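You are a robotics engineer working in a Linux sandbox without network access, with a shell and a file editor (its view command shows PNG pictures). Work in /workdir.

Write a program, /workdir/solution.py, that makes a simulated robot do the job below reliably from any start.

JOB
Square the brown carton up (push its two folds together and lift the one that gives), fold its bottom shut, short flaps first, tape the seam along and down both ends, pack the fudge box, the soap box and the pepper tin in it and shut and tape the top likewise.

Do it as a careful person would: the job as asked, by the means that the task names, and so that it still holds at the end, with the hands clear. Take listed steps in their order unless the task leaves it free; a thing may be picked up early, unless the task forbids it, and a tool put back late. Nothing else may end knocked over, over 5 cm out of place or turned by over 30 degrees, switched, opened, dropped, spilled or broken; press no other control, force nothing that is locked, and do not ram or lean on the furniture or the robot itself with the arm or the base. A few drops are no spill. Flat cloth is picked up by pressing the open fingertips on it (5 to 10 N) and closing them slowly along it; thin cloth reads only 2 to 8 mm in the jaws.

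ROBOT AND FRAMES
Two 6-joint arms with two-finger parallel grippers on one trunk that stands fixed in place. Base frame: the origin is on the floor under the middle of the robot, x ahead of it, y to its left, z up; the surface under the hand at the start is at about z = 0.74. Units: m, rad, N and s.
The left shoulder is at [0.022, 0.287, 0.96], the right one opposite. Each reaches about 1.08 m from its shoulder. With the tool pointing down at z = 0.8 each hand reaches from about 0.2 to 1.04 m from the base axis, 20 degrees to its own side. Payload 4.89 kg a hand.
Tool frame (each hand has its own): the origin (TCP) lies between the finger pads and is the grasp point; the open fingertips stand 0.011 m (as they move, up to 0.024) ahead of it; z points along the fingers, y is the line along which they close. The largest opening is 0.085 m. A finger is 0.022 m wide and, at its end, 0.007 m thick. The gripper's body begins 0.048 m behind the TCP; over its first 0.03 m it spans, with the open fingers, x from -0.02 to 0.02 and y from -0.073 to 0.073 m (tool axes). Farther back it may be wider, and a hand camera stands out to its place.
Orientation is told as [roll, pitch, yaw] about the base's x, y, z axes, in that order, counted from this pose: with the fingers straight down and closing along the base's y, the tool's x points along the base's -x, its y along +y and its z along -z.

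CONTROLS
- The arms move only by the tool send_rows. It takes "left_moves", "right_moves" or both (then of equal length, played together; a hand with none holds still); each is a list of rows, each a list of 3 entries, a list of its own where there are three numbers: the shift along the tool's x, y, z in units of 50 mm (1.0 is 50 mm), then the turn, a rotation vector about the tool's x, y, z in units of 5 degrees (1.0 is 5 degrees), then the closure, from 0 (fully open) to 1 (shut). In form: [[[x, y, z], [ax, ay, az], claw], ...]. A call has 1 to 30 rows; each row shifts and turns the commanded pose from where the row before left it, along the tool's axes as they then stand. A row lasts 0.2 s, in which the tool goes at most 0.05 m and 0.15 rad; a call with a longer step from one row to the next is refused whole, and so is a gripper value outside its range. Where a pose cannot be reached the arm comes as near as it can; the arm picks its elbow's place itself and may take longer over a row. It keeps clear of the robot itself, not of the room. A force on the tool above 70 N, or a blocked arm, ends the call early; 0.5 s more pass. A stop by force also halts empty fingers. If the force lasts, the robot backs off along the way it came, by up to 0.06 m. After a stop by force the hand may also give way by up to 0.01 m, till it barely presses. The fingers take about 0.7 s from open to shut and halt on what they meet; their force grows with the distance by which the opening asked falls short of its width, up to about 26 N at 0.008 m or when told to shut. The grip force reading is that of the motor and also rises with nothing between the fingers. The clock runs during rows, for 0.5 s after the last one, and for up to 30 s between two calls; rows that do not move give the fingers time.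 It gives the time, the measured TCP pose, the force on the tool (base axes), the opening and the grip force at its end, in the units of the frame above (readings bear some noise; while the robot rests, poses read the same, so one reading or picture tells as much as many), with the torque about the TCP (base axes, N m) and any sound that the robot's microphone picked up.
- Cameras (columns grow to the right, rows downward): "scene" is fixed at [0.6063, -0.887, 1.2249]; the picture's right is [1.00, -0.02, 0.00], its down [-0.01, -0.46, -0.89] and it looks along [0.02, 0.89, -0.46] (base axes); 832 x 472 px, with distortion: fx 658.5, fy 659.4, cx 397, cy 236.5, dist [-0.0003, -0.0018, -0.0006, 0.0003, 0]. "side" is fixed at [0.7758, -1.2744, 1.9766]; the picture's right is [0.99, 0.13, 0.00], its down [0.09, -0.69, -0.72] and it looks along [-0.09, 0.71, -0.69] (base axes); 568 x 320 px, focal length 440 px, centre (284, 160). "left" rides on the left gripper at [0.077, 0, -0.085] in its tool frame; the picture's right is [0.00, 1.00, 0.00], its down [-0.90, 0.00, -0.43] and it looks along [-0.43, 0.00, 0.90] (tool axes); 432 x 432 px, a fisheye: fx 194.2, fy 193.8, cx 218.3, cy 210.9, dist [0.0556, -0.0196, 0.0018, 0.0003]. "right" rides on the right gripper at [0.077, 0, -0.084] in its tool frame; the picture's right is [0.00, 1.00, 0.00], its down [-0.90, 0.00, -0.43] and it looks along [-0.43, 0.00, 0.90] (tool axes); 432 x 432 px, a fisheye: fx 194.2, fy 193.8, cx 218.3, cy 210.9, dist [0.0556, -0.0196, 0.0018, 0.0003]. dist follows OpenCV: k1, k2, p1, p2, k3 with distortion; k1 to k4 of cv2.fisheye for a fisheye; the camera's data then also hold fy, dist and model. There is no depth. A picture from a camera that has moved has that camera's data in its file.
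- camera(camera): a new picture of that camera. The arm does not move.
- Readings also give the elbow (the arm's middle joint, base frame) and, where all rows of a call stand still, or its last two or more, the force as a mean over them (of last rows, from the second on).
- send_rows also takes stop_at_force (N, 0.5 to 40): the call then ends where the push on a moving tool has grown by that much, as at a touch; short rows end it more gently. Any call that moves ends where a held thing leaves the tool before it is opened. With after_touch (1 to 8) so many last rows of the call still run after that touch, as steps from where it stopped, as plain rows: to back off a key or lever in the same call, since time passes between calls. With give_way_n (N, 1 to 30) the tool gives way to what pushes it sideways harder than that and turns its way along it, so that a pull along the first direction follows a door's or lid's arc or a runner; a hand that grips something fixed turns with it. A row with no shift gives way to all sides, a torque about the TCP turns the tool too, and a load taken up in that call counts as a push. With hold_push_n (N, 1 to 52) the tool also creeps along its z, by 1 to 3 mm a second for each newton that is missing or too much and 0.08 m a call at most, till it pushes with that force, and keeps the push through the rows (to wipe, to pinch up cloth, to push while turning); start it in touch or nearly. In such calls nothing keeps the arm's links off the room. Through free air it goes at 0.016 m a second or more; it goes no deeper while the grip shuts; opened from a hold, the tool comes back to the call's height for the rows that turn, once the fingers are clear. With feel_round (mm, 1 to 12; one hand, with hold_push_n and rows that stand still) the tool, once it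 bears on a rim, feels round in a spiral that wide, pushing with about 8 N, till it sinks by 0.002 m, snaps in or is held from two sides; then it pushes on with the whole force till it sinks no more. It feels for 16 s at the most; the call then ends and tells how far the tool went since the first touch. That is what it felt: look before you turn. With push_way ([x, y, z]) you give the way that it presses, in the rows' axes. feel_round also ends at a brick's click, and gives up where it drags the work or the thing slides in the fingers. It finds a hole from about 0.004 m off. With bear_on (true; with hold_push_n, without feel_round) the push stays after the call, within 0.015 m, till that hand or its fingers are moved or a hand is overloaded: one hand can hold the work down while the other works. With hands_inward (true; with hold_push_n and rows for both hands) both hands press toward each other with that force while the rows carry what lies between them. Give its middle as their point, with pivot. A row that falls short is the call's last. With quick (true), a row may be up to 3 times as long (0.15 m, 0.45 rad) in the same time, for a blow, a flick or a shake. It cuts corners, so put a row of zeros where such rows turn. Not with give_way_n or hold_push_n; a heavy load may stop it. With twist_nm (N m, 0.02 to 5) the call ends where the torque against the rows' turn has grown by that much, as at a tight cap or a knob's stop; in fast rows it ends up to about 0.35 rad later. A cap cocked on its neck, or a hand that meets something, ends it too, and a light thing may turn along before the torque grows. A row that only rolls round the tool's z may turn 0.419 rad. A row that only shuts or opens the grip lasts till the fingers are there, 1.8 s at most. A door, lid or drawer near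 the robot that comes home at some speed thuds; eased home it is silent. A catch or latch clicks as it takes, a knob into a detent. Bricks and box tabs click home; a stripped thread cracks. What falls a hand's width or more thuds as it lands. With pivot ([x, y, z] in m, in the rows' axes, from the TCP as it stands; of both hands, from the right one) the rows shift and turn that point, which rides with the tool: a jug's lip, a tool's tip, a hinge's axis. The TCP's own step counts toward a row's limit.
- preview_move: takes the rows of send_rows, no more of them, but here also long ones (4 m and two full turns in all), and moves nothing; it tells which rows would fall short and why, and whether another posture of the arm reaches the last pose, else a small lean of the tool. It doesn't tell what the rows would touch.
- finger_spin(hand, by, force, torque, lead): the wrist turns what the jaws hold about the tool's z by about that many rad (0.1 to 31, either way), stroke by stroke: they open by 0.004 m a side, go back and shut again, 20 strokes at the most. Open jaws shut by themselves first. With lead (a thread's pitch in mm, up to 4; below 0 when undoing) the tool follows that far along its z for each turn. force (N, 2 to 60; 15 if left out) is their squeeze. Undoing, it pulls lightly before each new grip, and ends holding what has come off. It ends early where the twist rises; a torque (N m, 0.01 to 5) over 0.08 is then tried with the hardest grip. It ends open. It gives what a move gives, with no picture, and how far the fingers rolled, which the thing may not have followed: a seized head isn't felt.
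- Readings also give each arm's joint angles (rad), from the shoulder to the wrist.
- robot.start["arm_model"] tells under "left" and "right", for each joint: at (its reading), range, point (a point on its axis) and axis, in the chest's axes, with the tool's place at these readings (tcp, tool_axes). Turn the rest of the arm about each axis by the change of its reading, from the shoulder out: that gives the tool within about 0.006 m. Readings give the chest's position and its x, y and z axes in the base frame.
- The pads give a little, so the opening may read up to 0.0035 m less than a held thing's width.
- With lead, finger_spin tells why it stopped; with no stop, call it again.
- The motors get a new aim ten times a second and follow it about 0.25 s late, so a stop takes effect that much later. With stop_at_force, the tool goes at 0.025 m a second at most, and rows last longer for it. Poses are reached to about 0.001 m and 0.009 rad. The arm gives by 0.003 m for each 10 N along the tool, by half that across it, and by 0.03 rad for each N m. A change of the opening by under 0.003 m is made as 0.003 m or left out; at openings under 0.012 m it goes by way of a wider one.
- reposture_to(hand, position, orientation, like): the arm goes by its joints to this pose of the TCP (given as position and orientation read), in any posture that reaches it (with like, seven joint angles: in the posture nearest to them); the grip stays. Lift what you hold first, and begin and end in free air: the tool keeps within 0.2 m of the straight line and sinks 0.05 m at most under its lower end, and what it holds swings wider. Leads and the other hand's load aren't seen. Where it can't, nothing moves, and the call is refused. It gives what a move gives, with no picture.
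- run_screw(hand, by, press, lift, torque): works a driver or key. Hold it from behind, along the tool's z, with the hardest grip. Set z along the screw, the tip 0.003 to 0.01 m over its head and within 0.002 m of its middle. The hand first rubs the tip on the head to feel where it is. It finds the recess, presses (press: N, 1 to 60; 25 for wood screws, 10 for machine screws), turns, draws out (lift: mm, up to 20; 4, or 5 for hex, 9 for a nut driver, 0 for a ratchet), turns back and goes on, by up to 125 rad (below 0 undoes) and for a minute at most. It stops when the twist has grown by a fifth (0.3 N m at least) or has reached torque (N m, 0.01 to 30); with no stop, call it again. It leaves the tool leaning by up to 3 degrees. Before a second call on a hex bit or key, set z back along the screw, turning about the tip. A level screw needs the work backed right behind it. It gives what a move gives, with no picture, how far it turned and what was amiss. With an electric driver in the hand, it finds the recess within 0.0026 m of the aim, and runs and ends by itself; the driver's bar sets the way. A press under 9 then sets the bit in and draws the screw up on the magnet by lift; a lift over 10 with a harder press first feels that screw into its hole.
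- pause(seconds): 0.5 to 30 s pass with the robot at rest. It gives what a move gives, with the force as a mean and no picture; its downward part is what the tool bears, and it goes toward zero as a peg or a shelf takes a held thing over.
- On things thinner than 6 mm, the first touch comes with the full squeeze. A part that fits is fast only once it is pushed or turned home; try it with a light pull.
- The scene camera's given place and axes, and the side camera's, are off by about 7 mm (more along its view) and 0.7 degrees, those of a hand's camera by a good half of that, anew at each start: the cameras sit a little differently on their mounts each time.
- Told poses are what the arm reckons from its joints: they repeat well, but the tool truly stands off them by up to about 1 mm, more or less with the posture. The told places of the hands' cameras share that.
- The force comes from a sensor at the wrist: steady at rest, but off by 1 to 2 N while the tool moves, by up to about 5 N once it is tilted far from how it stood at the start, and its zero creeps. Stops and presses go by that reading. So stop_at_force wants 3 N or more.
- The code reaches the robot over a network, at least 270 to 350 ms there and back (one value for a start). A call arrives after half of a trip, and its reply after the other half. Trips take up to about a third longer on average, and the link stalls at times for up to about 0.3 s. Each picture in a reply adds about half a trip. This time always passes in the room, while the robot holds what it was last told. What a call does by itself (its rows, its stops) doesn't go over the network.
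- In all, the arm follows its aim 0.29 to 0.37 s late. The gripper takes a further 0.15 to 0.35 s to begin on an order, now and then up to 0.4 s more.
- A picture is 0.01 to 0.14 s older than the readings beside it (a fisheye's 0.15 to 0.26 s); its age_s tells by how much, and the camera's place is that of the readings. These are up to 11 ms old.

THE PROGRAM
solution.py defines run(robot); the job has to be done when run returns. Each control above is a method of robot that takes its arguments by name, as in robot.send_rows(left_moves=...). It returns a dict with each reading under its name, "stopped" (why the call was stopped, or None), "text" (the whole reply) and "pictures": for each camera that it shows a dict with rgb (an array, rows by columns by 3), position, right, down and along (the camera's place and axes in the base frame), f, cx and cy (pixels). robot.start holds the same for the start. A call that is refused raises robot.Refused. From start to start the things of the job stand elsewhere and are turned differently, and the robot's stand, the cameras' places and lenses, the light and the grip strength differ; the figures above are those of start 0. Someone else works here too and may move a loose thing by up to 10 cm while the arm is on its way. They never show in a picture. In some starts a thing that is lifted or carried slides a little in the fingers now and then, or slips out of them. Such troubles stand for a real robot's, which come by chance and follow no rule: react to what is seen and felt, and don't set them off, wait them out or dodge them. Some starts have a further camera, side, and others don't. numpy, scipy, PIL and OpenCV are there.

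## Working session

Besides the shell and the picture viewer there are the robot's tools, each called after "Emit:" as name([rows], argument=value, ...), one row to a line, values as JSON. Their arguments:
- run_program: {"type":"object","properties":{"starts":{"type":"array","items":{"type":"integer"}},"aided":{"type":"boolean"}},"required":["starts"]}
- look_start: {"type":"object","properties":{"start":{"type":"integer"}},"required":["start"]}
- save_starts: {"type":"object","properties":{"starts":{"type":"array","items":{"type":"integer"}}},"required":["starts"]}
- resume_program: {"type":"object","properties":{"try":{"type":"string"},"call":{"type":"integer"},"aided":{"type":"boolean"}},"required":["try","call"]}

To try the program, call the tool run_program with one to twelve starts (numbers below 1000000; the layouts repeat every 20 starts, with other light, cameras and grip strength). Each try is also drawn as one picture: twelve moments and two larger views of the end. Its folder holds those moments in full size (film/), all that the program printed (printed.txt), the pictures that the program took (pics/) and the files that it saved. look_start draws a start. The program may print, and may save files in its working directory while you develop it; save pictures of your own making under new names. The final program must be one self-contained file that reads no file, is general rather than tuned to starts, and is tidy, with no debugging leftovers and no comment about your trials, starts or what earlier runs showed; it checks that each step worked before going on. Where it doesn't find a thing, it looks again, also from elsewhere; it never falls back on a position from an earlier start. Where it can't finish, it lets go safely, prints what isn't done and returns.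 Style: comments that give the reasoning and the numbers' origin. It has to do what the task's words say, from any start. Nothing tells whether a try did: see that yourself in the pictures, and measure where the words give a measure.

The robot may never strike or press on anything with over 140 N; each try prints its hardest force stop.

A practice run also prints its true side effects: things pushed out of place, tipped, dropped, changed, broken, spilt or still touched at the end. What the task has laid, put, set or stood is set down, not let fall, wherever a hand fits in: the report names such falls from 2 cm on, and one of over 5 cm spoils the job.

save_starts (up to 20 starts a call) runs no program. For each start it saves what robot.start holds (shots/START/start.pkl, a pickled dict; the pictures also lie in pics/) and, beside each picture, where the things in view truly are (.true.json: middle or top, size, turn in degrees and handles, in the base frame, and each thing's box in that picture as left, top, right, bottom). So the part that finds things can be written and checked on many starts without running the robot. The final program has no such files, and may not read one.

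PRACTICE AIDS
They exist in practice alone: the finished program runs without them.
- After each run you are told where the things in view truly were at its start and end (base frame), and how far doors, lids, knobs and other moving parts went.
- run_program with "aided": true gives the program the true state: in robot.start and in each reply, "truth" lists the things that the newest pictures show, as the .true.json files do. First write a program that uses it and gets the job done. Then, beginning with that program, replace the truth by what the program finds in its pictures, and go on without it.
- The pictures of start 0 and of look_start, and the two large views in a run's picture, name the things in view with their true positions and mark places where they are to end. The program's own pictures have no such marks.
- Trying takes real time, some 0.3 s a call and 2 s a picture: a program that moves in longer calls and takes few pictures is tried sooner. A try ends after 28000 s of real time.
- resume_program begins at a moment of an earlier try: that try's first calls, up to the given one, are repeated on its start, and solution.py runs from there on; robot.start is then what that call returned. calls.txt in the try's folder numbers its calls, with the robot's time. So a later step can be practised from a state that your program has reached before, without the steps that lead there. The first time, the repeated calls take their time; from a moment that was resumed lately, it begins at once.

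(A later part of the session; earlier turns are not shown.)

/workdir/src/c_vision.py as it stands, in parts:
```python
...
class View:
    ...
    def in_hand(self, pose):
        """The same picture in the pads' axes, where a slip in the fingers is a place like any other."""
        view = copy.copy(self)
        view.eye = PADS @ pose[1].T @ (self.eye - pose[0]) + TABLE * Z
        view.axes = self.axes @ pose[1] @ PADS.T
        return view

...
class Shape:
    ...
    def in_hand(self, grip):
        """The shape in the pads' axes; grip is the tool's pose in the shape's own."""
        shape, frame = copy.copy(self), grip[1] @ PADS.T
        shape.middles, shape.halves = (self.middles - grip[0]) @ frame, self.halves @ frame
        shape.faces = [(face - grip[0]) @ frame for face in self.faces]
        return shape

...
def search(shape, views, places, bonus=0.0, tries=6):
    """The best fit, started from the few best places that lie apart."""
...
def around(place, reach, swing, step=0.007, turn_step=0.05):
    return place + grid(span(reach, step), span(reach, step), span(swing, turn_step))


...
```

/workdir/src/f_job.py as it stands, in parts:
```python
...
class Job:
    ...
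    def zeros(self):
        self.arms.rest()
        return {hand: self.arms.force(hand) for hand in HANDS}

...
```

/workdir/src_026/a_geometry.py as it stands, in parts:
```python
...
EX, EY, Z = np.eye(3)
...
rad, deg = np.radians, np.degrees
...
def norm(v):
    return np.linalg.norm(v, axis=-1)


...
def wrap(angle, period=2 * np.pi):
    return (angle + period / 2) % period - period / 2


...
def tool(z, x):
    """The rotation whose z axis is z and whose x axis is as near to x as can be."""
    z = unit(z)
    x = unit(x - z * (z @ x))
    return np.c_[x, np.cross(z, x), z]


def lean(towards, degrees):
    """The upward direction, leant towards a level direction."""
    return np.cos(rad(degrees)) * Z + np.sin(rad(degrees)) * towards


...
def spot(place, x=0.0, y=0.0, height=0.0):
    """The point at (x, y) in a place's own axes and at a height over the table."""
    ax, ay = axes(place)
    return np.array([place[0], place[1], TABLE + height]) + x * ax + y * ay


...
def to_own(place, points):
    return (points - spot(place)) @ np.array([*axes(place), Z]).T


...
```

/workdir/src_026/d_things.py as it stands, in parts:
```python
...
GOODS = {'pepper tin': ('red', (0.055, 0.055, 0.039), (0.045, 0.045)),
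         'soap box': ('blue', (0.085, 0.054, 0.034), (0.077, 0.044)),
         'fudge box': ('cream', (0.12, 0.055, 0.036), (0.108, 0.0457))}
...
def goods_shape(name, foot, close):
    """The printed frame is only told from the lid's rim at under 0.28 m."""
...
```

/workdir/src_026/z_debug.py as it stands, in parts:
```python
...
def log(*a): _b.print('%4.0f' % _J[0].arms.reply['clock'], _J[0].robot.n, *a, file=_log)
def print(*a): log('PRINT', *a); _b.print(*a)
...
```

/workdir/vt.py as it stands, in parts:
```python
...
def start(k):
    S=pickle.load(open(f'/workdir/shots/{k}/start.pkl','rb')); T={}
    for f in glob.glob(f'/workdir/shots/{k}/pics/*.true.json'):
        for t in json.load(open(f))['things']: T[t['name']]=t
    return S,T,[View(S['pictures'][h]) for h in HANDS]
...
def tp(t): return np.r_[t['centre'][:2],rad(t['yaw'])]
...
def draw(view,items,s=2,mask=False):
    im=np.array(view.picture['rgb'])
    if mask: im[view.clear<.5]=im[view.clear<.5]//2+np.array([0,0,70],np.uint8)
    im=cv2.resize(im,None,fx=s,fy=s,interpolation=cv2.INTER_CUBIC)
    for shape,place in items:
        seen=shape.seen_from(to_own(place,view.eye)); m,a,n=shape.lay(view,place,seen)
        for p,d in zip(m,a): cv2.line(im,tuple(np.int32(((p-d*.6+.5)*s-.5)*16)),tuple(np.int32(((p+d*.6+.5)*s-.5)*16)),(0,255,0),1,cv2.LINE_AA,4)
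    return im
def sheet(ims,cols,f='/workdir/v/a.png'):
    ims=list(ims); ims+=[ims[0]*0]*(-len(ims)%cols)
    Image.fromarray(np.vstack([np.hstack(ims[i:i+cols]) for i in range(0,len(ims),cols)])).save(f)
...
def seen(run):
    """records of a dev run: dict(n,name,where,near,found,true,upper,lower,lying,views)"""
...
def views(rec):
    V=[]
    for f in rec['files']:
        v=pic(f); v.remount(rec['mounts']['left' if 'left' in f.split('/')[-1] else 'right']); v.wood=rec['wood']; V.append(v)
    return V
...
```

```bash
cd /workdir && sed -n 331,700p src/f_job.py; cat src/z_debug.py
```

```text
                return
            goal = self.room.work_place(self.state.lower)
            if norm((goal - self.carton) * [1, 1, 0.2]) < 0.015:
                return
            self.move_carton(goal)
        raise Trouble('the carton does not come to its place')

    # ---- the flaps

    def sweep_flaps(self, poses, start, end, **options):
        angles = np.linspace(start, end, abs(end - start) // 6 + 2)[1:]
        ways = [poses(self.carton, self.state.level, angle) for angle in angles]
        return self.arms.play({hand: [way[hand] for way in ways] for hand in HANDS}, **options)

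    def fold_short_flaps(self):
        """Held at 152 degrees for 8 s, they spring back to about 90."""
        arms, level = self.arms, self.state.level
        self.approach_carton(lambda place: on_short_flaps(place, level + 0.08, -25))
        arms.go(step=0.02, **on_short_flaps(self.carton, level, -25))
        require(not self.sweep_flaps(on_short_flaps, -25, 152, touch=18), 'a short flap is blocked')
        arms.rest(8)
        self.sweep_flaps(on_short_flaps, 152, 100)
        arms.go(step=0.015, **on_short_flaps(self.carton, level + 0.01, 70))
        arms.go(step=0.025, **on_short_flaps(self.carton, level + 0.13, 60))
        self.expect(self.state._replace(upper=SHORTS_IN), 'the short flaps have not stayed in')

    def fold_long_flaps(self):
        """Held shut for 8 s, they stay near enough for one hand to press both down."""
        arms, level = self.arms, self.state.level
        self.approach_carton(lambda place: on_long_flaps(place, level + 0.075, -15))
        arms.go(step=0.02, **on_long_flaps(self.carton, level, -15))
        if self.sweep_flaps(on_long_flaps, -15, 86, touch=15):
            # They jam on the edges of a short flap that stands over 10 degrees proud.
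            self.free_hands(HANDS)
            self.fold_short_flaps()
            raise Trouble('a long flap is blocked')
        self.sweep_flaps(on_long_flaps, 86, 92)
        arms.rest(8)
        self.sweep_flaps(on_long_flaps, 92, 40)
        arms.go(step=0.025, **on_long_flaps(self.carton, level + 0.09, 20))
        self.expect(self.state._replace(upper=AJAR), 'the long flaps have not stayed in')

    # ---- the tape

    def check_gun(self):
        self.check_slip('right', GUN, (GUN_GRIP[0] + GUN_MID * Z, GUN_GRIP[1]))

    def spy_gun(self):
        self.room.gun = self.home_in('tape gun', self.room.gun, self.find_gun,
                                     lambda gun: {'right': on_gun(gun, 0.12) + (0.4,)})
        return self.room.gun

    def take_gun(self):
        arms, gun = self.arms, self.spy_gun()
        zero = arms.force('right')
        arms.go(step=0.025, right=on_gun(gun, 0.05))
        require(not arms.go(touch=8, step=0.005, right=on_gun(gun)), 'the hand has come down on the tape gun')
        seen, sure = self.find_gun(self.look(['right']), gun, 0.03)
        require(sure and norm((seen - gun) * [1, 1, 0.06]) < 0.01, 'the tape gun is not between the fingers')
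        arms.grip('right', 1)
        self.slips['right'] = np.zeros(3)
        if self.gun_home is None:
            self.gun_home = gun
        require(0.015 < arms.opening('right') < 0.028, "the tape gun's handle is not in the jaws")
        arms.shift('right', 0.04 * Z, step=0.01)
        arms.shift('right', 0.16 * Z, step=0.025)
        require((zero - self.zeros()['right'])[2] > 3, 'the tape gun has not come up')

    def put_gun_back(self):
        arms, home = self.arms, self.gun_home
        if 'right' not in self.slips:
            return
        if arms.opening('right') > 0.012:
            arms.travel(step=0.03, swing=0.08, right=self.holding('right', on_gun(home, 0.2)))
            for above in (0.1, 0.03):
                with contextlib.suppress(Trouble):
                    self.check_gun()
                arms.go(step=0.02, swing=0.08, right=self.holding('right', on_gun(home, above)))
            arms.go(touch=6, step=0.003, right=self.holding('right', on_gun(home, -0.012)))
            self.room.gun = home
        arms.grip('right', 0.4)
        del self.slips['right']
        arms.shift('right', 0.05 * Z, step=0.015)
        arms.shift('right', 0.07 * Z)

    def return_gun(self):
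        """The gun has to end where it was taken from, also if it has been dropped."""
        for _ in range(2):
            self.put_gun_back()
            off = self.spy_gun() - self.gun_home
            if norm(off[:2]) < 0.025 and abs(wrap(off[2])) < 0.25:
                self.gun_home = None
                return
            self.take_gun()
        raise Trouble('the tape gun is not in its place')

    def move_roller(self, *way, step=0.005, swing=0.04):
        self.roller = way[-1]
        poses = [self.holding('right', rolling(self.carton, self.state.level, *point)) for point in way]
        self.arms.go(step=step, swing=swing, right=poses)

    def land(self, point, normal, force):
        """Sets the roller on a face. Gives a function that rolls it on through points with that force."""
        normal = np.array(normal, float)
        x = axes(self.carton)[0]
        self.move_roller(np.r_[point[:2] + AIR * normal, point[2]], step=0.01)
        self.check_gun()
        zero, off = self.arms.force('right'), AIR       # off learns by force where the face truly is

        def roll(*points):
            nonlocal off
            for *axle, nose in points:
                self.move_roller(np.r_[axle + off * normal - force * give(nose) @ normal, nose])
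                felt = (self.arms.force('right') - zero) @ np.c_[x, Z]
                off += np.clip(0.7 * (felt @ normal - force) * (normal @ give(nose) @ normal), -0.003, 0.003)
                require(abs(felt @ normal[::-1]) < 6, 'the roller is caught')
            return felt @ normal

        require(any(roll(point) > force - 1.8 for _ in range(10)), 'the roller finds no card')
        return roll

    def lay_tape(self):
        arms, place, level = self.arms, self.carton, self.state.level
        self.land(UP_THE_END[0], (1, 0), 6.5)(*UP_THE_END[1:])
        self.move_roller(*[(x, z, NOSE_START) for x, z in ROUND_THE_EDGE])
        roll = self.land(ONTO_THE_TOP[0], (0, 1), 8)
        roll(*ONTO_THE_TOP[1:])
        # The first 60 mm of tape hold the flaps while the left hand changes sides.
        self.state = self.state._replace(upper=SHUT)
        self.lift_off(['left'])
        arms.go(step=0.02, left=out_of_the_way(place, level))
        roll(ONTO_THE_TOP[-1], *ALONG_THE_TOP)
        arms.go(step=0.02, left=beside_tape(place, level, 0.03))
        zeros = self.zeros()
        arms.go(step=0.008, left=beside_tape(place, level, 0.003))
        self.press(['left'], 17, zeros)
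        self.move_roller(*[(-x, z, NOSE_END) for x, z in ROUND_THE_EDGE[::-1]])
        roll = self.land(DOWN_THE_END[0], (-1, 0), 6.5)
        roll(*DOWN_THE_END[1:])
        # Tipping the gun brings its blade onto the tape, which parts with a snap.
        arms.heard = ''
        for nose in range(NOSE_END - 8, NOSE_CUT - 1, -3):
            roll((-WALL_X, LEG_Z, nose))
            if 'snap' in arms.heard:
                return
        raise Trouble('the tape is not cut')

    def leave_seam(self):
        """From anywhere on the roller's way, the gun goes back over the carton, past the left hand."""
        x, z, nose = self.roller
        out = np.clip(x * 1.25, -0.16, 0.19) if z < TOP_Z - 0.01 else x
        with contextlib.suppress(Lost):
            self.move_roller((out, z + 0.015 * (out == x), nose), step=0.006)
        self.lift_off(['left'])
        self.arms.go(step=0.02, left=out_of_the_way(self.carton, self.state.level))
        way = [(out, 0.1, nose)] + [(0, 0.1, 0)] * bool(out < 0) + [(0.19, 0.1, NOSE_START)]
        for _ in range(2):
            with contextlib.suppress(Lost):
                return self.move_roller(*way, step=0.025, swing=0.08)

    def tape(self):
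        """The left hand holds the flaps down; the gun rolls up the right end, along and down the left end."""
        arms, level, shut = self.arms, self.state.level, self.state._replace(upper=SHUT)
        self.approach_carton(lambda place: {**self.watching(place), 'left': astride(place, level, 0.12)})
        zeros = self.zeros()
        arms.go(step=0.01, left=astride(self.carton, level, 0.006))
        self.press(['left'], 17, zeros)
        views = self.look()
        (place, score, _), before = (find_carton(state, views, self.carton, 0.008) for state in (shut, self.state))
        require(score >= before[1], 'the flaps are not shut under the hand')
        self.carton = place
        self.attempt(self.take_gun, hands=['right'])
        self.press(['left'], 17, zeros)
        arms.travel(step=0.03, swing=0.08, right=rolling(self.carton, level, 0.19, 0.06, NOSE_START))
        self.move_roller((0.18, LEG_Z, NOSE_START), step=0.015)
        try:
            self.check_gun()
            self.lay_tape()
        finally:
            self.leave_seam()
        arms.shift('left', 0.06 * Z)
        self.attempt(self.return_gun, hands=['right'])
        views = self.watch_carton(aside=90)
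        self.carton = find_carton(shut, views, self.carton, 0.12)[0]
        require(min(taped_shares(views, self.carton, level)) > 0.8, 'the tape does not cover the seam and both ends')

    # ---- packing

    def find_goods(self, name, views, near, reach):
        """Looks on the board, on the table and in the carton, and notes what the thing stands on."""
        spots = around(near, reach, 0, 0.005)
        for other, place in self.room.goods.items():
            if other != name:
                spots = spots[norm(spots[:, :2] - place[:2]) > 0.05]
        inside, on_board = (np.all(np.abs(to_own(place, to_base(spots, np.zeros(3)))[:, :2]) < half, 1) for place, half
                            in ((self.carton, [HALF_LENGTH, HALF_WIDTH]), (self.room.board, BOARD_HALF)))
        options = [(BOARD, on_board), (0, ~on_board & ~inside), (FLOOR, inside), (PACKING[name][1], inside)]
        spots = np.vstack([np.c_[spots[where, :2], np.full(where.sum(), foot)] for foot, where in options])
        place, score, foot = find_goods(name, views, spots)
        place[2] = near[2] + wrap(place[2] - near[2], np.pi) * (name != 'pepper tin')
        if score > SURE:
            self.room.goods[name], self.feet[name] = place, foot
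        return place, score > SURE

    def check_goods(self, name, view=None):
        self.check_slip('left', goods_shape(name, 0, True), on_goods(name, np.zeros(3), -TABLE), view)

    def pick(self, name):
        arms, room = self.arms, self.room

        def way(place):
            return room.way_to_pick(name, place, self.feet[name], self.carton)

        def hover(place):
            return {'left': on_goods(name, way(place)[0], 0.13) + (0,)}

        def find(views, near, reach):
            return self.find_goods(name, views, near, reach)

        arms.travel(left=shifted(hover(room.goods[name])['left'], (CARRY_HEIGHT - 0.13) * Z))
        place, aside = way(self.home_in(name, room.goods[name], find, hover))
        foot = self.feet[name]
        arms.travel(step=0.025, left=on_goods(name, place, foot + 0.055, aside))
        require(not arms.go(touch=6, step=0.005, left=on_goods(name, place, foot, aside)),
                f'the hand has come down on the {name}')
        arms.grip('left', 1)
        self.load, self.slips['left'], room.goods[name] = name, np.zeros(3), place
        require(abs(arms.opening('left') - GOODS[name][1][1]) < 0.006, f'the {name} is not in the jaws')
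        arms.shift('left', 0.03 * Z, step=0.01)
        arms.go(step=0.025, left=on_goods(name, place, CARRY_HEIGHT))

    def set_down(self, place, foot):
        """Lowers the held goods till they stand, and lets go."""
        arms, name = self.arms, self.load

        def at(height):
            return self.holding('left', on_goods(name, place, height))

        touched = arms.go(touch=5, step=0.005, left=at(foot + 0.012)) or arms.go(touch=4, step=0.002, left=at(foot - 0.015))
        # It may have slid down in the fingers by as much as the pads reach over it.
        require(touched and arms.aim['left'][0][2] - at(foot)[0][2] < 0.02, f'the {name} has not come to stand')
        arms.grip('left', 0)
        self.load, self.room.goods[name], self.feet[name] = None, place, foot
        arms.go(step=0.02, left=on_goods(name, place, CARRY_HEIGHT))

    def put_goods_back(self):
        arms, name = self.arms, self.load
        if name and arms.opening('left') > 0.02:
            place = self.room.goods[name]
            arms.travel(step=0.03, swing=0.1, left=on_goods(name, place, CARRY_HEIGHT))
            self.set_down(place, self.feet[name])
        self.load = None

    def pack(self, name):
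        arms = self.arms
        self.pick(name)
        for _ in range(3):
            arms.travel(step=0.03, swing=0.1, left=on_goods(name, packed(name, self.carton), CARRY_HEIGHT))
            views, thought = self.look(), self.carton
            self.carton, sure = self.find_carton(views, thought, 0.12)
            require(sure, 'the carton is not found')
            if norm((self.carton - thought) * [1, 1, 0.15]) < 0.015:
                break
        self.check_goods(name, views[0])
        require(abs(self.slips['left'][2]) < 0.12, f'the {name} has turned in the fingers')
        goal = packed(name, self.carton)
        self.set_down(goal, PACKING[name][1])
        views = self.look()
        self.carton = self.find_carton(views, self.carton, 0.12)[0]
        place, sure = self.find_goods(name, views[:1], goal, 0.04)
        # The short flaps pass the stack with 11 mm to spare.
        off = norm(place[:2] - packed(name, self.carton)[:2]) + GOODS[name][1][0] / 2 * abs(place[2] - goal[2])
        require(sure and off < 0.01, f'the {name} is not in its place')
        del self.room.goods[name]

    # ---- the whole

    def shut_and_tape(self):
        for step in (self.make_room, self.fold_short_flaps, self.fold_long_flaps):
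            self.attempt(step)
        self.attempt(self.tape, tries=3)

    def close_bottom(self):
        self.attempt(self.turn_over, self.room.work_place(OPEN))
        self.shut_and_tape()

    def stand_upright(self):
        self.attempt(self.turn_over)
        self.attempt(self.turn_over, self.room.work_place(SHUT))
        self.attempt(self.make_room)

    def stages(self):
        """What is to be done, in its order."""
        return [('finding the things', lambda: self.attempt(self.survey)),
                ('squaring the carton up', lambda: self.attempt(self.square_up)),
                ('shutting and taping its bottom', self.close_bottom),
                ('standing it on its bottom', self.stand_upright),
                *[(f'packing the {name}', lambda name=name: self.attempt(self.pack, name, tries=6))
                  for name in PACKING],
                ('shutting and taping its top', self.shut_and_tape)]


def run(robot):
    job = Job(robot)
    stages = job.stages()
    try:
        while stages:
            stages[0][1]()
            del stages[0]
        print('The carton is packed and taped shut.')
    except Trouble as trouble:
        job.free_hands(HANDS)
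        print(f'Stopped, because {trouble}. Not done: {", ".join(name for name, _ in stages)}.')


# ---- development only
import time as _time, traceback as _tb, inspect as _inspect, pickle as _pickle, builtins as _b
np.set_printoptions(precision=3, suppress=True, linewidth=250)
_log = open('log.txt', 'w', buffering=1); _T = {}; _J = [None]; _seen = []
def _where():
    return '<'.join(f.function for f in _inspect.stack(0)[2:] if 'self' in f.frame.f_locals and isinstance(f.frame.f_locals['self'], Job) and f.function[0] not in '_<' and f.function not in ('f', 'attempt', 'shut_and_tape', 'home_in', 'approach_carton', 'close_bottom', 'stand_upright', 'find'))[:40]
def log(*a): _b.print('%4.0f' % _J[0].arms.reply['clock'], _J[0].robot.n, *a, file=_log)
def print(*a): log('PRINT', *a); _b.print(*a)
def _angles():
    return ' '.join(sorted(''.join(w[0] for w in k.split()[2:]).replace('b', 'B', k.split()[2] == 'back') + '%.0f' % v['now'] for k, v in _T.items() if 'now' in v and abs(v['now']) > 1.9 and abs(v['now'] - 90) > 1.9))
def _true(name, job):
    try:
        if name == 'carton':
            a, b = (np.array(_T['brown carton %s wall' % s]['centre']) for s in ('left', 'right'))
            return np.r_[(a + b)[:2] / 2, np.arctan2(*(b - a)[1::-1])]
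        t = _T[{'flat': 'brown carton', 'gun': 'red tape gun'}.get(name, name)]
        p = np.r_[t['centre'][:2], rad(t['yaw'])]
        return moved(p, 0.085) if name == 'flat' else p
    except KeyError: return np.full(3, np.nan)
def _err(p, t, period=np.pi):
    e = np.r_[to_own(t, spot(p))[:2] * 1e3, deg(wrap(p[2] - t[2], period))]
    return '-' if np.isnan(e[0]) else '[%.0f %.0f %.1f]' % tuple(e)
class _Robot:
    def __init__(s, r): s.r = r; s.start = r.start; s.Refused = r.Refused; s.n = 0; s.note(r.start)
    def note(s, reply):
        for t in reply.get('truth', []): _T[t['name']] = t
    def __getattr__(s, name):
        def call(**k):
            s.n += 1; reply = getattr(s.r, name)(**k); s.note(reply)
            odd = [l[:130] for l in reply['text'].split('\n') if name != 'camera' and l and not l.startswith(('clock', 'left_', 'right_', 'stops so far', 'hardest press', 'chest', 'left joints', 'right joints')) and l.replace('heard:', '').replace('rip', '').strip(' ,;')]
            odd = [o if 'as much as was asked' not in o and 'push on' not in o else 'touch' for o in odd]
            if odd: log('  !', _where(), odd)
            return reply
        return call
_search, _calibrate, _fit, _skew, _taped, _fc, _slip = search, calibrate, fit, find_skew, taped_shares, find_carton, Job.check_slip
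_last = [None]
def _rec(name, near, found, extra=None):
    j = _J[0]; _seen.append((j.robot.n, name, _where(), near, found, _true(name, j), *j.state, j.mounts, j.wood, extra)); _pickle.dump(_seen, open('seen.pkl', 'wb'))
def search(*a, **k):
    _last[0] = r = _search(*a, **k); return r
def fit(*a, **k):
    _last[0] = r = _fit(*a, **k); return r
def calibrate(v):
    r = _calibrate(v); log('mount', (r[0] * 1e3).round(1), r[1:]); return r
def find_skew(v, near):
    r = _skew(v, near); log('skew', r[1], '%.2f' % r[2], 'moved', _err(r[0], near), 'err', _err(r[0], _true('carton', 0)), _angles()); _rec('carton', near, r[0]); return r
def taped_shares(v, place, level):
    r = list(_taped(v, place, level)); log('taped', np.round(r, 2)); _rec('taped', place, place); return r
def find_carton(state, v, near, reach):
    r = _fc(state, v, near, reach); log(_where(), 'carton %.2f/%d' % r[1:], *(['moved', _err(r[0], near), 'err', _err(r[0], _true('carton', 0)), _angles()] if state == _J[0].state else ['(old)']))
    if state == _J[0].state: _rec('carton', near, r[0])
    return r
def _check_slip(self, hand, shape, grip, view=None):
    try: _slip(self, hand, shape, grip, view)
    finally:
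        n = self.load if hand == 'left' else 'red tape gun'; t = ''
        if n in _T:
            p, r = self.arms.pose(hand); c = np.array([0, 0, GOODS[n][1][2] / 2 if hand == 'left' else GUN_MID])
            t = 'true dz dx', ((r.T @ (_T[n]['centre'] - p) - grip[1].T @ (c - grip[0])) * 1e3)[[2, 0, 1]].round(0)
        log(_where(), 'slip %.2f/%d' % _last[0][1:], (_last[0][0] * [1e3, 1e3, 57.3]).round(1), *t); _rec('slip ' + n, _last[0][0], _last[0][0], self.arms.pose(hand))
Job.check_slip = _check_slip
_fg = find_goods; _best = []
def find_goods(*a, **k):
    r = _fg(*a, **k); _best.append(r[1]); return r
def _wrap_find(fn, name):
    def f(self, *a, **k):
        _best.clear(); r = fn(self, *a, **k); n = a[0] if name == 'goods' else name
        log(_where(), n, np.round(_best, 2) if _best else '%.2f/%d' % _last[0][1:], r[1], self.feet.get(n, ''), 'moved', _err(r[0], a[-2]), 'err', _err(r[0], _true(n, self))); _rec(n, a[-2], r[0], self.feet.get(n))
        return r
    return f
for _n in ('flat', 'gun', 'goods'): setattr(Job, 'find_' + _n, _wrap_find(getattr(Job, 'find_' + _n), _n))
_mr = Job.move_roller
def _logged_roller(self, *way, **k):
    _mr(self, *way, **k); F = np.array([*axes(self.carton), Z])
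    p, r = self.arms.pose('right'); s = self.slips['right']; p, r = p + r @ [s[1], 0, s[0]], r @ turn(s[2] * EY)
    roller = to_own(self.carton, p + r @ GUN_GRIP[1].T @ (ROLLER - GUN_GRIP[0])) - self.state.level * Z
    log('   roll', '%.0f %.0f n%d' % (way[-1][0] * 1e3, way[-1][1] * 1e3, way[-1][2]), 'at', (roller * 1e3).round(0), 'F', (F @ self.arms.force('right') + 5.7 * Z).round(1), 'FL', (F @ self.arms.force('left')).round(0), self.arms.reply['text'].count('rip'))
Job.move_roller = _logged_roller
def _step(name):
    fn = getattr(Job, name)
    def f(self, *a, **k):
        if name != 'put_gun_back' or 'right' in self.slips: log('>>', name, *[x for x in a if isinstance(x, str)])
        _pickle.dump({k: (v.__dict__ if k == 'room' and v else tuple(v) if k == 'state' else v) for k, v in self.__dict__.items() if k not in ('robot', 'arms')} | {'aim': self.arms.aim, 'closure': self.arms.closure}, open('state_%d.pkl' % self.robot.n, 'wb'))
        r = fn(self, *a, **k)
        if name == 'survey':
            log('  survey', *[_err(p, _true(n, self)) for n, p in (('flat', self.flat), ('gun', self.room.gun), *self.room.goods.items())], np.round(_best, 2), 'depth %.2f' % self.room.depth)
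        return r
    f.__name__ = name; setattr(Job, name, f)
for _n in ('survey', 'square_up', 'turn_over', 'move_carton', 'fold_short_flaps', 'fold_long_flaps', 'tape', 'take_gun', 'put_gun_back', 'pack'): _step(_n)
def run(robot):
    job = _J[0] = Job(_Robot(robot))
    try:
        if RESUME:
            st = _pickle.load(open(RESUME[0], 'rb')); job.arms.aim, job.arms.closure = st.pop('aim'), st.pop('closure')
            room = Room(None); room.__dict__ = st.pop('room'); job.__dict__.update(st, room=room); job.state = State(*job.state); job.robot.n = int(RESUME[0].split('_')[-1][:-4])
            exec(RESUME[1], globals(), {'self': job, 'S': [s for _, s in job.stages()]})
        else:
            for _, stage in job.stages(): stage()
        log('DONE'); _b.print('DONE')
    except Exception as e:
        log('FAILED', repr(e), '' if isinstance(e, Trouble) else _tb.format_exc()[-900:]); _b.print('FAILED', repr(e))
```

```bash
cd /workdir && cat vt.py; echo ------; cat t13.py; echo ------; cat mock.py; ls runs | tail -20; ls shots | head -50; nproc
```

```text
# offline helpers for vision tests
import pickle,json,glob,time,sys,numpy as np,cv2
from PIL import Image
G={}
for f in sorted(glob.glob('/workdir/src/[a-e]_*.py')): exec(compile(open(f).read(),f,'exec'),globals())
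np.set_printoptions(precision=3,suppress=True,linewidth=200)
def start(k):
    S=pickle.load(open(f'/workdir/shots/{k}/start.pkl','rb')); T={}
    for f in glob.glob(f'/workdir/shots/{k}/pics/*.true.json'):
        for t in json.load(open(f))['things']: T[t['name']]=t
    return S,T,[View(S['pictures'][h]) for h in HANDS]
def pic(f):
    p=json.load(open(f.replace('.png','.json'))); p['rgb']=np.array(Image.open(f).convert('RGB')); return View(p)
def tp(t): return np.r_[t['centre'][:2],rad(t['yaw'])]
def err(p,t,period=2*np.pi): return np.r_[(p-t)[:2]*1e3,deg(wrap(p[2]-t[2],period))].round(1)
def draw(view,items,s=2,mask=False):
    im=np.array(view.picture['rgb'])
    if mask: im[view.clear<.5]=im[view.clear<.5]//2+np.array([0,0,70],np.uint8)
    im=cv2.resize(im,None,fx=s,fy=s,interpolation=cv2.INTER_CUBIC)
    for shape,place in items:
        seen=shape.seen_from(to_own(place,view.eye)); m,a,n=shape.lay(view,place,seen)
        for p,d in zip(m,a): cv2.line(im,tuple(np.int32(((p-d*.6+.5)*s-.5)*16)),tuple(np.int32(((p+d*.6+.5)*s-.5)*16)),(0,255,0),1,cv2.LINE_AA,4)
    return im
def sheet(ims,cols,f='/workdir/v/a.png'):
    ims=list(ims); ims+=[ims[0]*0]*(-len(ims)%cols)
    Image.fromarray(np.vstack([np.hstack(ims[i:i+cols]) for i in range(0,len(ims),cols)])).save(f)
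def flatview(v,p,z,xr,yr,res,xs=(),ys=()):
    X,Y=np.meshgrid(np.arange(xr[0],xr[1],res),np.arange(yr[1],yr[0],-res))
    P=to_base(p,np.stack([X,Y,X*0+z],-1)); im=sample(np.array(v.picture['rgb']),v.pixels(P)).copy()
    for x in xs: im[::5,int((x-xr[0])/res)]=(0,255,255)
    for y in ys: im[int((yr[1]-y)/res),::5]=(0,255,255)
    return im
def layout(k):
    l=pickle.load(open('/workdir/v/layouts.pkl','rb'))[k]; r=Room(l['table'],l['free']); r.gun=l['gun']; r.goods={n:l[n] for n in GOODS}
    r.board=np.r_[l['soap box'][:2],l['fudge box'][2]]; return r,l
def seen(run):
    """records of a dev run: dict(n,name,where,near,found,true,upper,lower,lying,views)"""
    run=glob.glob('/workdir/runs/'+run+'*')[0]; R=pickle.load(open(run+'/seen.pkl','rb'))
    calls=[l.split() for l in open(run+'/calls.txt')]; cams=[int(c[0]) for c in calls if c[3]=='camera']
    pics=[f for f in sorted(glob.glob(run+'/pics/*.png')) if not f.split('/')[-1].startswith('000_')]
    cams=cams[len(cams)-len(pics):]; out=[]
    for n,name,where,near,found,true,upper,lower,lying,mounts,wood,*extra in R:
        fs=[]; k=n
        while k in cams: fs.insert(0,pics[cams.index(k)]); k-=1
        out.append(dict(n=n,name=name,where=where,near=near,found=found,true=true,upper=upper,lower=lower,lying=lying,files=fs,extra=extra and extra[0],state=State(upper,lower,lying),mounts=mounts,wood=wood))
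    return out
def views(rec):
    V=[]
    for f in rec['files']:
        v=pic(f); v.remount(rec['mounts']['left' if 'left' in f.split('/')[-1] else 'right']); v.wood=rec['wood']; V.append(v)
    return V
_S=pickle.load(open('/workdir/shots/13/start.pkl','rb'))
def pose_of(v):
    """tool pose from a hand picture's told camera"""
    h='left'; a=_S['pictures'][h]; R0=np.diag([-1.,1,-1]); M=np.array([a[k] for k in('right','down','along')])@R0; off=R0.T@(np.array(a['position'])-_S[h+'_position'])
    Rr=np.array([v.picture[k] for k in ('right','down','along')]).T@M
    return np.array(v.picture['position'])-Rr@off,Rr
------
from vt import *
for run in ('026_start13','026_start11'):
  for r in seen(run):
    if r['name'].startswith('slip') and 'gun' not in r['name']:
        name=r['name'][5:]; v=views(r)[0].in_hand(r['extra']); out=[]
        off,leant={'fudge box':(-.028,0),'soap box':(.004,0),'pepper tin':(0,8)}[name]
        grip=(np.array([off,0,GOODS[name][1][2]-.006]),tool(-lean(EX,leant),EX))
        for sw,pull in ((.27,5),(0,100)):
            sh=goods_shape(name,0,True).in_hand(grip); sh.pull=[30,30,pull]
            places=around(np.zeros(3),.018,sw,.002,.03); far=norm(places*[1,1,.07])
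            p,s,n=search(sh,[v],places,-4*far,tries=4); out.append('%.2f/%d %s'%(s,n,(p*[1e3,1e3,57.3]).round(1)))
        t=[l for l in open(f'runs/{run}/log.txt') if l.split()[1]==str(r['n']) and 'true dz' in l][0].split('true dz dx')[1].strip()
        print(name,*out,t)
ims=[draw(views(r)[0],[],1,True) for run,n in (('026_start13',287),('026_start13',438),('026_start7',257),('026_start17',289)) for r in seen(run) if r['n']==n and r['name']!='carton' or r['n']==n==257]
sheet(ims[:4],4)
------
# dry run of the job's moves over the layouts: reach and clearances only
import sys,glob,pickle,time,inspect,numpy as np
for f in sorted(glob.glob('/workdir/src/[a-f]_*.py')): exec(compile(open(f).read(),f,'exec'),globals())
np.set_printoptions(precision=3,suppress=True,linewidth=200)
def require(c,m):
    if not c and ('room' in m or 'reach' in m): print('   REQUIRE',m,where())
    if not c and 'meet' in m: print('   MEET',where())
    if not c and 'reach' in m: raise Trouble(m)
def where():
    st=[(f.function,f.lineno) for f in inspect.stack(0) if f.filename.endswith('f_job.py') and f.function not in('<lambda>','<genexpr>','work','shut_and_tape','attempt','move_roller','roll','go','sweep','sweep_flaps')]
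    return '<'.join('%s:%d'%s for s in st[:3])
def fingers2(p,R,c):
    o=.0425*(1-c)+.004
    return np.array([np.r_[p+R@[0,s*(o+e),z],r] for s in(-1,1) for z,e,r in((.008,0,.009),(-.012,.003,.011),(-.032,.008,.013))])
class Robot:
    class Refused(Exception): pass
    def __init__(s,k):
        s.start=pickle.load(open(f'/workdir/shots/{k}/start.pkl','rb')); s.r=dict(s.start); s.t=0; s.rep={}; s.n=0
        a=Arms(s); s.P={h:a.pose(h) for h in HANDS}; s.c={h:0 for h in HANDS}; s.q={h:joints(h,s.P[h]) for h in HANDS}
    def note(s,kind,v,lim):
        if v<lim:
            key=(s.w,kind,s.job.state.lower if s.job.carton is not None else None)
            if key not in s.rep or v<s.rep[key]: s.rep[key]=v
    def pause(s,seconds): s.t+=seconds+.35; s.n+=1; return s.r
    def send_rows(s,stop_at_force=None,**k):
        s.w=where(); j=s.job; s.n+=1; s.t+=.85
        for i in range(len(list(k.values())[0])):
            dt=.2
            for h in HANDS:
                if h+'_moves' not in k: continue
                d,w,c=k[h+'_moves'][i]; d=np.array(d)*.05; w=rad(np.array(w)*5)
                assert norm(d)<=.05 and norm(w)<=.15,(s.w,d,w)
                if stop_at_force: dt=max(dt,norm(d)/.025)
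                p,R=s.P[h]; s.P[h]=(p+R@d,R@turn(w)); s.c[h]=c; q=joints(h,s.P[h])
                if q is None: s.note(h+' unreachable',-1,0)
                else:
                    s.note(h+' jump',.35-abs(q-s.q[h]).max(),0); s.q[h]=q
                    s.note(h+' joint',.1*min(q[2]-.2,(q-JOINT_MIN).min(),(JOINT_MAX-q).min()),.003)
            s.t+=dt
            B={h:balls(h,s.q[h]) for h in HANDS}; F={h:fingers2(*s.P[h],s.c[h]) for h in HANDS}
            if 'right' in j.slips: F['right']=np.vstack([F['right'],gun_balls(s.P['right'])])
            s.note('arms',gap(B['left'],B['right']),.03); s.note('fingers-arm',min(gap(F['left'],B['right']),gap(B['left'],F['right']),gap(F['left'],F['right'])),.012)
            room=s.room
            for h in HANDS:
                if h+'_moves' not in k: continue
                g=room.gap_to_fixed(B[h])
                if g<.008: i=int(np.argmin([room.gap_to_fixed(b[None]) for b in B[h]])); s.note(h+' fixed ball %d'%i,g,.008); s.last=to_own(room.table,B[h][i,:3]).round(2)
                s.note(h+' loose',room.gap_to_loose(B[h],'right' not in j.slips and 'gun' not in s.w),.0)
                if 'gun' not in s.w and not any(t in s.w for t in ('pack','pick')): s.note(h+' fing loose',room.gap_to_loose(F[h],'right' not in j.slips),.004)
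                if j.carton is not None and any(t in s.w.split('<')[0] for t in('home_in','put_gun','spy_gun','pack','pick','set_down','take_gun')):
                    hw=.136 if j.state.lying else HALF_WIDTH
                    body=np.vstack([B[h],F[h]])
                    if any(t in s.w for t in('pack','pick')):
                        T=j.state.top; bl=[([a*HALF_LENGTH-.002,-hw,0],[a*HALF_LENGTH+.002,hw,T]) for a in(-1,1)]+[([-HALF_LENGTH,a*(hw-.002)-.002,0],[HALF_LENGTH,a*(hw-.002)+.002,T]) for a in(-1,1)]
                        s.note(h+' walls',gap_to_blocks(body,j.carton,bl),.006)
                    else: s.note(h+' carton',gap_to_blocks(body,j.carton,[([-HALF_LENGTH,-hw,0],[HALF_LENGTH,hw,j.state.top])]),.015)
        for h in HANDS:
            s.r[h+'_position']=s.P[h][0]; s.r[h+'_orientation']=Rotation.from_matrix(s.P[h][1]@np.diag([-1.,1,-1])).as_euler('xyz')
        s.r['right_opening']=.022; s.r['left_opening']=.055
        return s.r
def fit(shape,views,place): return place,1,1
def find_carton(st,v,near,reach): return near,1,1
SURE=0
def taped_shares(*a): return [1]
class Dry(Job):
    def look(s,hands=HANDS): s.robot.t+=.85+.5*len(hands); s.robot.n+=1+len(hands); return [0,0]
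    def survey(s):
        l=s.l; s.robot.room=s.room=r=Room(l['table'],l['free']); r.gun=l['gun']; r.goods={n:l[n] for n in GOODS}; r.board=np.r_[l['soap box'][:2],l['fudge box'][2]]; s.flat=l['flat']
        for poses in r.surveying(): s.arms.travel(**poses)
    def find_flat(s,v,near,reach): return near,True
    def check_slip(s,*a): pass
    def true_up(s): s.watch_carton()
    def release_carton(s):
        if s.clamped: s.clamped=False; x=unit((s.arms.aim['right'][0]-s.arms.aim['left'][0])*[1,1,0]); s.arms.go(**{h:shifted(s.arms.aim[h],-.012*Z+.03*SIDE[h]*x) for h in HANDS})
    find_gun=find_carton=find_flat
    def find_goods(s,n,v,near,*a): return near,True
    def press(s,hands,force,zeros): s.arms.go(**{h:shifted(s.arms.aim[h],-.008*Z) for h in hands}); s.robot.t+=4
    def land(s,point,normal,force):
        def roll(*pts):
            for p in pts: s.move_roller(p)
            if pts[0][2]<45 and normal[0]<0: s.arms.heard='snap'
        roll(point); return roll
    def check_grip(s): pass
    def check_skew(s): return 0
if __name__=='__main__':
    L=pickle.load(open('/workdir/v/layouts.pkl','rb'))
    for k in map(int,sys.argv[1:] or range(20)):
        t0=time.time(); R=Robot(k); j=R.job=Dry(R); j.l=L[k]; n=[0]
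        c0=j.carry
        def carry(*a): n[0]+=1; c0(*a)
        j.carry=carry
        try: [st() for _,st in j.stages()]
        except Trouble as e: print('   TROUBLE',e)
        print('^' if 0 else '',k,'%.0fs carries %d cpu %.0f'%(R.t,n[0],time.time()-t0))
        seen={}
        for (w,kind,lo),v in R.rep.items():
            key=(w.split(':')[0],kind,lo)
            if key not in seen or v<seen[key][1]: seen[key]=(w,v)
        for (_,kind,lo),(w,v) in seen.items(): print('    %s %s %s %.0f'%(w,{OPEN:'B',SHUT:'T',None:''}[lo],kind,v*1e3))
022_start0
022_start13
023_start0
023_start13
024_start0
024_start13
024_start6
024_start8
025_start0
025_start13
025_start6
025_start8
026_start11
026_start13
026_start17
026_start6
026_start7
026_start8
027_start7
028_start13
0
1
10
11
12
13
14
15
16
17
18
19
2
3
4
5
6
7
8
9
2
```

```bash
cd /workdir && cat > t14.py <<'E'
from vt import *
ims=[]
for run in ('026_start13','026_start11'):
  for r in seen(run):
    if r['name'].startswith('slip') and 'soap' in r['name']:
        v=views(r)[0]; ims+= [np.clip(np.array(v.picture['rgb'],float)**.6*9.2,0,255).astype(np.uint8),draw(v,[],1,True)]
        print(run,r['n'])
sheet(ims[:2]+ims[-2:],4)
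E
python3 t14.py
```

```text
026_start13 287
026_start13 322
026_start13 349
026_start13 370
026_start13 393
026_start11 335
026_start11 358
```

View /workdir/v/a.png

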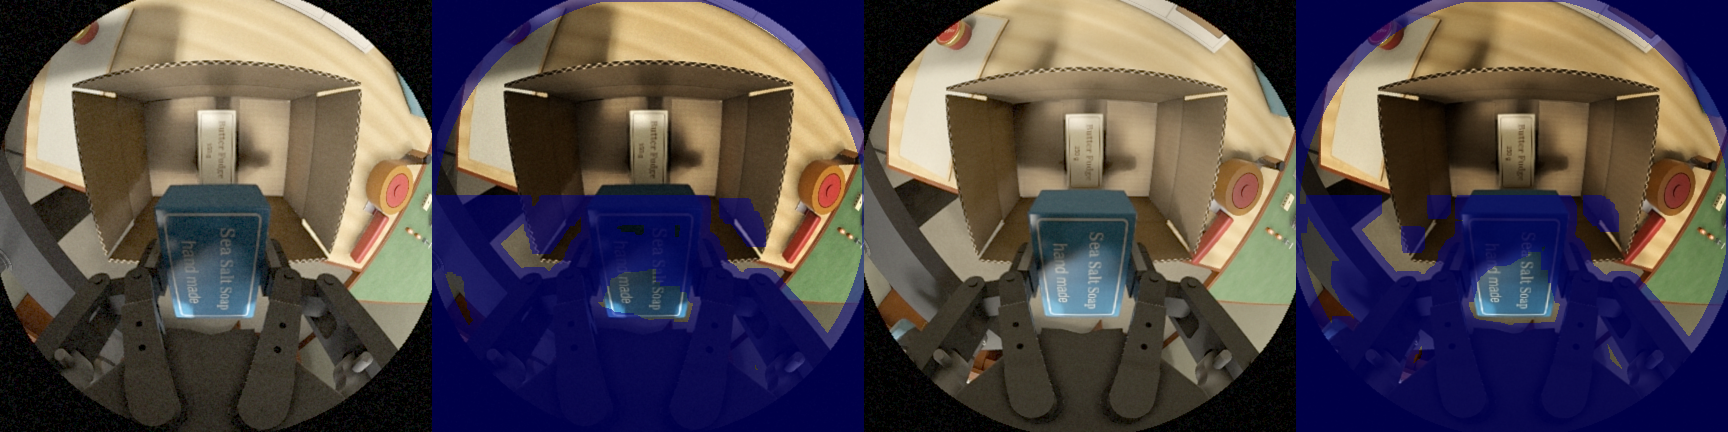

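```bash
cd /workdir && cat > t13.py <<'E'
from vt import *
for run in ('026_start13','026_start11'):
  for r in seen(run):
    if r['name'].startswith('slip') and 'gun' not in r['name']:
        name=r['name'][5:]; v=views(r)[0].in_hand(r['extra']); out=[]
        v.clear=np.ones_like(v.clear); v.clear[int(v.picture['cy']+115):]=0
        off,leant={'fudge box':(-.028,0),'soap box':(.004,0),'pepper tin':(0,8)}[name]
        grip=(np.array([off,0,GOODS[name][1][2]-.006]),tool(-lean(EX,leant),EX))
        for sw,pull in ((.27,5),(0,100)):
            sh=goods_shape(name,0,True).in_hand(grip); sh.pull=[30,30,pull]
            places=around(np.zeros(3),.018,sw,.002,.03); far=norm(places*[1,1,.07])
            p,s,n=search(sh,[v],places,-4*far,tries=4); out.append('%.2f/%d %s'%(s,n,(p*[1e3,1e3,57.3]).round(1)))
        t=[l for l in open(f'runs/{run}/log.txt') if l.split()[1]==str(r['n']) and 'true dz' in l][0].split('true dz dx')[1].strip()
        print(name,*out,t)
E
python3 t13.py
```

```text
fudge box 0.66/64 [ 1.2  0.9 -0.2] 0.65/64 [ 1.2  1.  -0.2] [0. 2. 0.]
soap box 0.62/59 [-0.  -1.2 -0.5] 0.61/59 [ 0.1 -1.2 -0.5] [-2.  0.  0.]
soap box 0.70/59 [ 1.2 -0.6 -0.8] 0.71/59 [ 1.2 -0.6 -0.7] [-0.  0.  0.]
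soap box 0.70/59 [ 1.8 -8.4 -0.3] 0.70/59 [ 1.8 -8.5 -0.3] [ 1. -7.  0.]
soap box 0.67/59 [ 1.8 -1.4 -1.2] 0.68/59 [ 1.9 -1.5 -0.9] [ 0. -0.  0.]
soap box 0.65/59 [ 1.7 -1.  -0.9] 0.67/59 [ 1.7 -1.  -0.8] [0. 0. 0.]
pepper tin 0.63/32 [ 3.5 -1.8  2.6] 0.62/32 [ 3.5 -1.1  0.5] [1. 0. 0.]
pepper tin 0.62/32 [ 2.3 -2.2  1.4] 0.61/32 [ 3.4 -3.4  0.4] [-0. -1. -0.]
fudge box 0.69/64 [ 5.  -1.   0.1] 0.69/64 [ 4.9 -0.9 -0.1] [ 1. -0. -0.]
soap box 0.73/59 [ 2.6 -8.8  0.4] 0.73/59 [ 2.6 -8.8  0.4] [-2. -8. -0.]
soap box 0.63/59 [ 5.1 -1.4 -0.1] 0.63/59 [ 5.  -1.3 -0. ] [0. 0. 1.]
pepper tin 0.54/32 [ 6.5 -8.5  1.6] 0.53/32 [ 6.1 -7.4  0.4] [-2. -3.  0.]
```

```bash
cd /workdir && cat t12.py; python3 - <<'E'
from vt import *
for k in range(20):
    S,T,_=start(k)
    if k==0: print(list(T))
    try:
        s=tp(T['soap box']); print(k,'%.0f'%deg(s[2]),*[(n[:3],np.r_[to_own(s,spot(tp(T[n])))[:2]*1e3,deg(wrap(tp(T[n])[2]-s[2],np.pi))].round(0)) for n in T if n in('fudge box','pepper tin') or 'board' in n])
    except KeyError as e: print(k,e)
E
```

```text
from vt import *
import vt
def withline(name,foot):
    l,w,h=GOODS[name][1]
    if name=='pepper tin': return Shape(ring(circle(w/2,foot+h)),ring(circle(.0225,foot+h)))
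    top,bottom=rectangle(l,w,foot+h),rectangle(l,w,foot); sides=[[a,b,d,c] for (a,b),(c,d) in zip(ring(top),ring(bottom))]
    return Shape(ring(top)*2+ring(bottom)+list(zip(top,bottom)),ring(rectangle(l-.011,w-.0095,foot+h))*2,faces=[top]+sides,piece=.02)
old=goods_shape
def survey_views(run):
    st=pickle.load(open(f'runs/{run}/state_15.pkl','rb')); fs=[f for f in sorted(glob.glob(f'runs/{run}/pics/*left.png')) if '/000_' not in f][:4]; V=[]
    for f in fs: v=pic(f); v.remount(st['mounts']['left']); v.wood=st['wood']; V.append(v)
    return st,V
for shape in (old,withline):
  vt.goods_shape=shape
  for run in ('025_start13','025_start8','025_start0','025_start6'):
    st,SV=survey_views(run); board=st['room']['board']; out=[]
    for r in seen(run):
        if r['name'] in GOODS and r['where'].startswith('pick'):
            v=views(r)[:1]
            if v[0].eye[2]-TABLE<.2: continue
            spots=around(r['near'],.12,0,.005); on=np.all(np.abs(to_own(board,to_base(spots,np.zeros(3)))[:,:2])<BOARD_HALF,1); spots[:,2]=BOARD*on
            t=time.time(); p,s,f=find_goods(r['name'],v,spots); out.append('%.2f/%.0f'%(s,norm(p[:2]-r['true'][:2])*1e3))
    if out: print(run,'%.1fs'%(time.time()-t),*out[:18])
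    room,l=layout(int(run.split('start')[1])); out=[]
    for v in SV[1:]:
        spots=np.c_[to_base(room.table,grid(np.arange(0,.4,.006),np.arange(0,.42,.006),[0]))[:,:2]]; spots=np.c_[spots,np.full(len(spots),BOARD)]
        for n in GOODS:
            p,s,f=find_goods(n,[v],spots); spots=spots[norm(spots[:,:2]-p[:2])>.055]; out.append('%.2f/%.0f'%(s,norm(p[:2]-l[n][:2])*1e3))
        out.append('|')
    print('  survey',run,*out)
['brown carton', 'fudge box', 'brown carton inside', 'soap box', 'pepper tin', 'open gear bag', 'narrow board', 'brown carton back bottom flap', 'brown carton left top flap', 'brown carton right bottom flap', 'brown carton front bottom flap', 'brown carton front top flap', 'brown carton left bottom flap', 'brown carton left wall', 'brown carton back wall', 'brown carton right wall']
0 -36 ('fud', array([   1., -110.,    0.])) ('pep', array([ -1., 110.,   0.])) ('nar', array([0., 0., 0.]))
1 -38 ('fud', array([  -1., -110.,    0.])) ('pep', array([  1., 110.,   0.])) ('nar', array([0., 0., 0.]))
2 -44 ('fud', array([  -1., -110.,    0.])) ('pep', array([  1., 110.,   0.])) ('nar', array([0., 0., 0.]))
3 133 ('fud', array([  -0., -110.,    0.])) ('pep', array([  0., 110.,   0.])) ('nar', array([0., 0., 0.]))
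4 -36 ('fud', array([  -1., -111.,    0.])) ('pep', array([  1., 109.,   0.])) ('nar', array([0., 0., 0.]))
5 -45 ('fud', array([   1., -110.,    0.])) ('pep', array([ -0., 110.,   0.])) ('nar', array([0., 0., 0.]))
6 -88 ('fud', array([  -1., -110.,    0.])) ('pep', array([ -0., 110.,   0.])) ('nar', array([0., 0., 0.]))
7 144 ('fud', array([  -1., -109.,    0.])) ('pep', array([  0., 110.,   0.])) ('nar', array([0., 0., 0.]))
8 134 ('fud', array([  -0., -110.,    0.])) ('pep', array([ -1., 110.,   0.])) ('nar', array([0., 0., 0.]))
9 -46 ('fud', array([  -0., -110.,    0.])) ('pep', array([  0., 110.,   0.])) ('nar', array([0., 0., 0.]))
10 -45 ('fud', array([  -0., -110.,    0.])) ('pep', array([  1., 110.,   0.])) ('nar', array([0., 0., 0.]))
11 -52 ('fud', array([  -1., -110.,    0.])) ('pep', array([ -0., 110.,   0.])) ('nar', array([0., 0., 0.]))
12 -44 ('fud', array([   0., -110.,    0.])) ('pep', array([ -0., 111.,   0.]))
13 -45 ('fud', array([  -1., -110.,    0.])) ('pep', array([  0., 110.,   0.])) ('nar', array([0., 0., 0.]))
14 -43 ('fud', array([   0., -110.,    0.])) ('pep', array([ -0., 110.,   0.])) ('nar', array([0., 0., 0.]))
15 -49 ('fud', array([   1., -111.,    0.])) ('pep', array([  0., 110.,   0.])) ('nar', array([0., 0., 0.]))
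16 131 ('fud', array([  -0., -110.,    0.])) ('pep', array([ -1., 110.,   0.])) ('nar', array([0., 0., 0.]))
17 -41 ('fud', array([   1., -111.,    0.])) ('pep', array([ -0., 110.,   0.])) ('nar', array([0., 0., 0.]))
18 -43 ('fud', array([   1., -110.,    0.])) ('pep', array([ -0., 110.,   0.])) ('nar', array([0., 0., 0.]))
19 -63 ('fud', array([   0., -110.,    0.])) ('pep', array([ -1., 110.,   0.])) ('nar', array([0., 0., 0.]))
```

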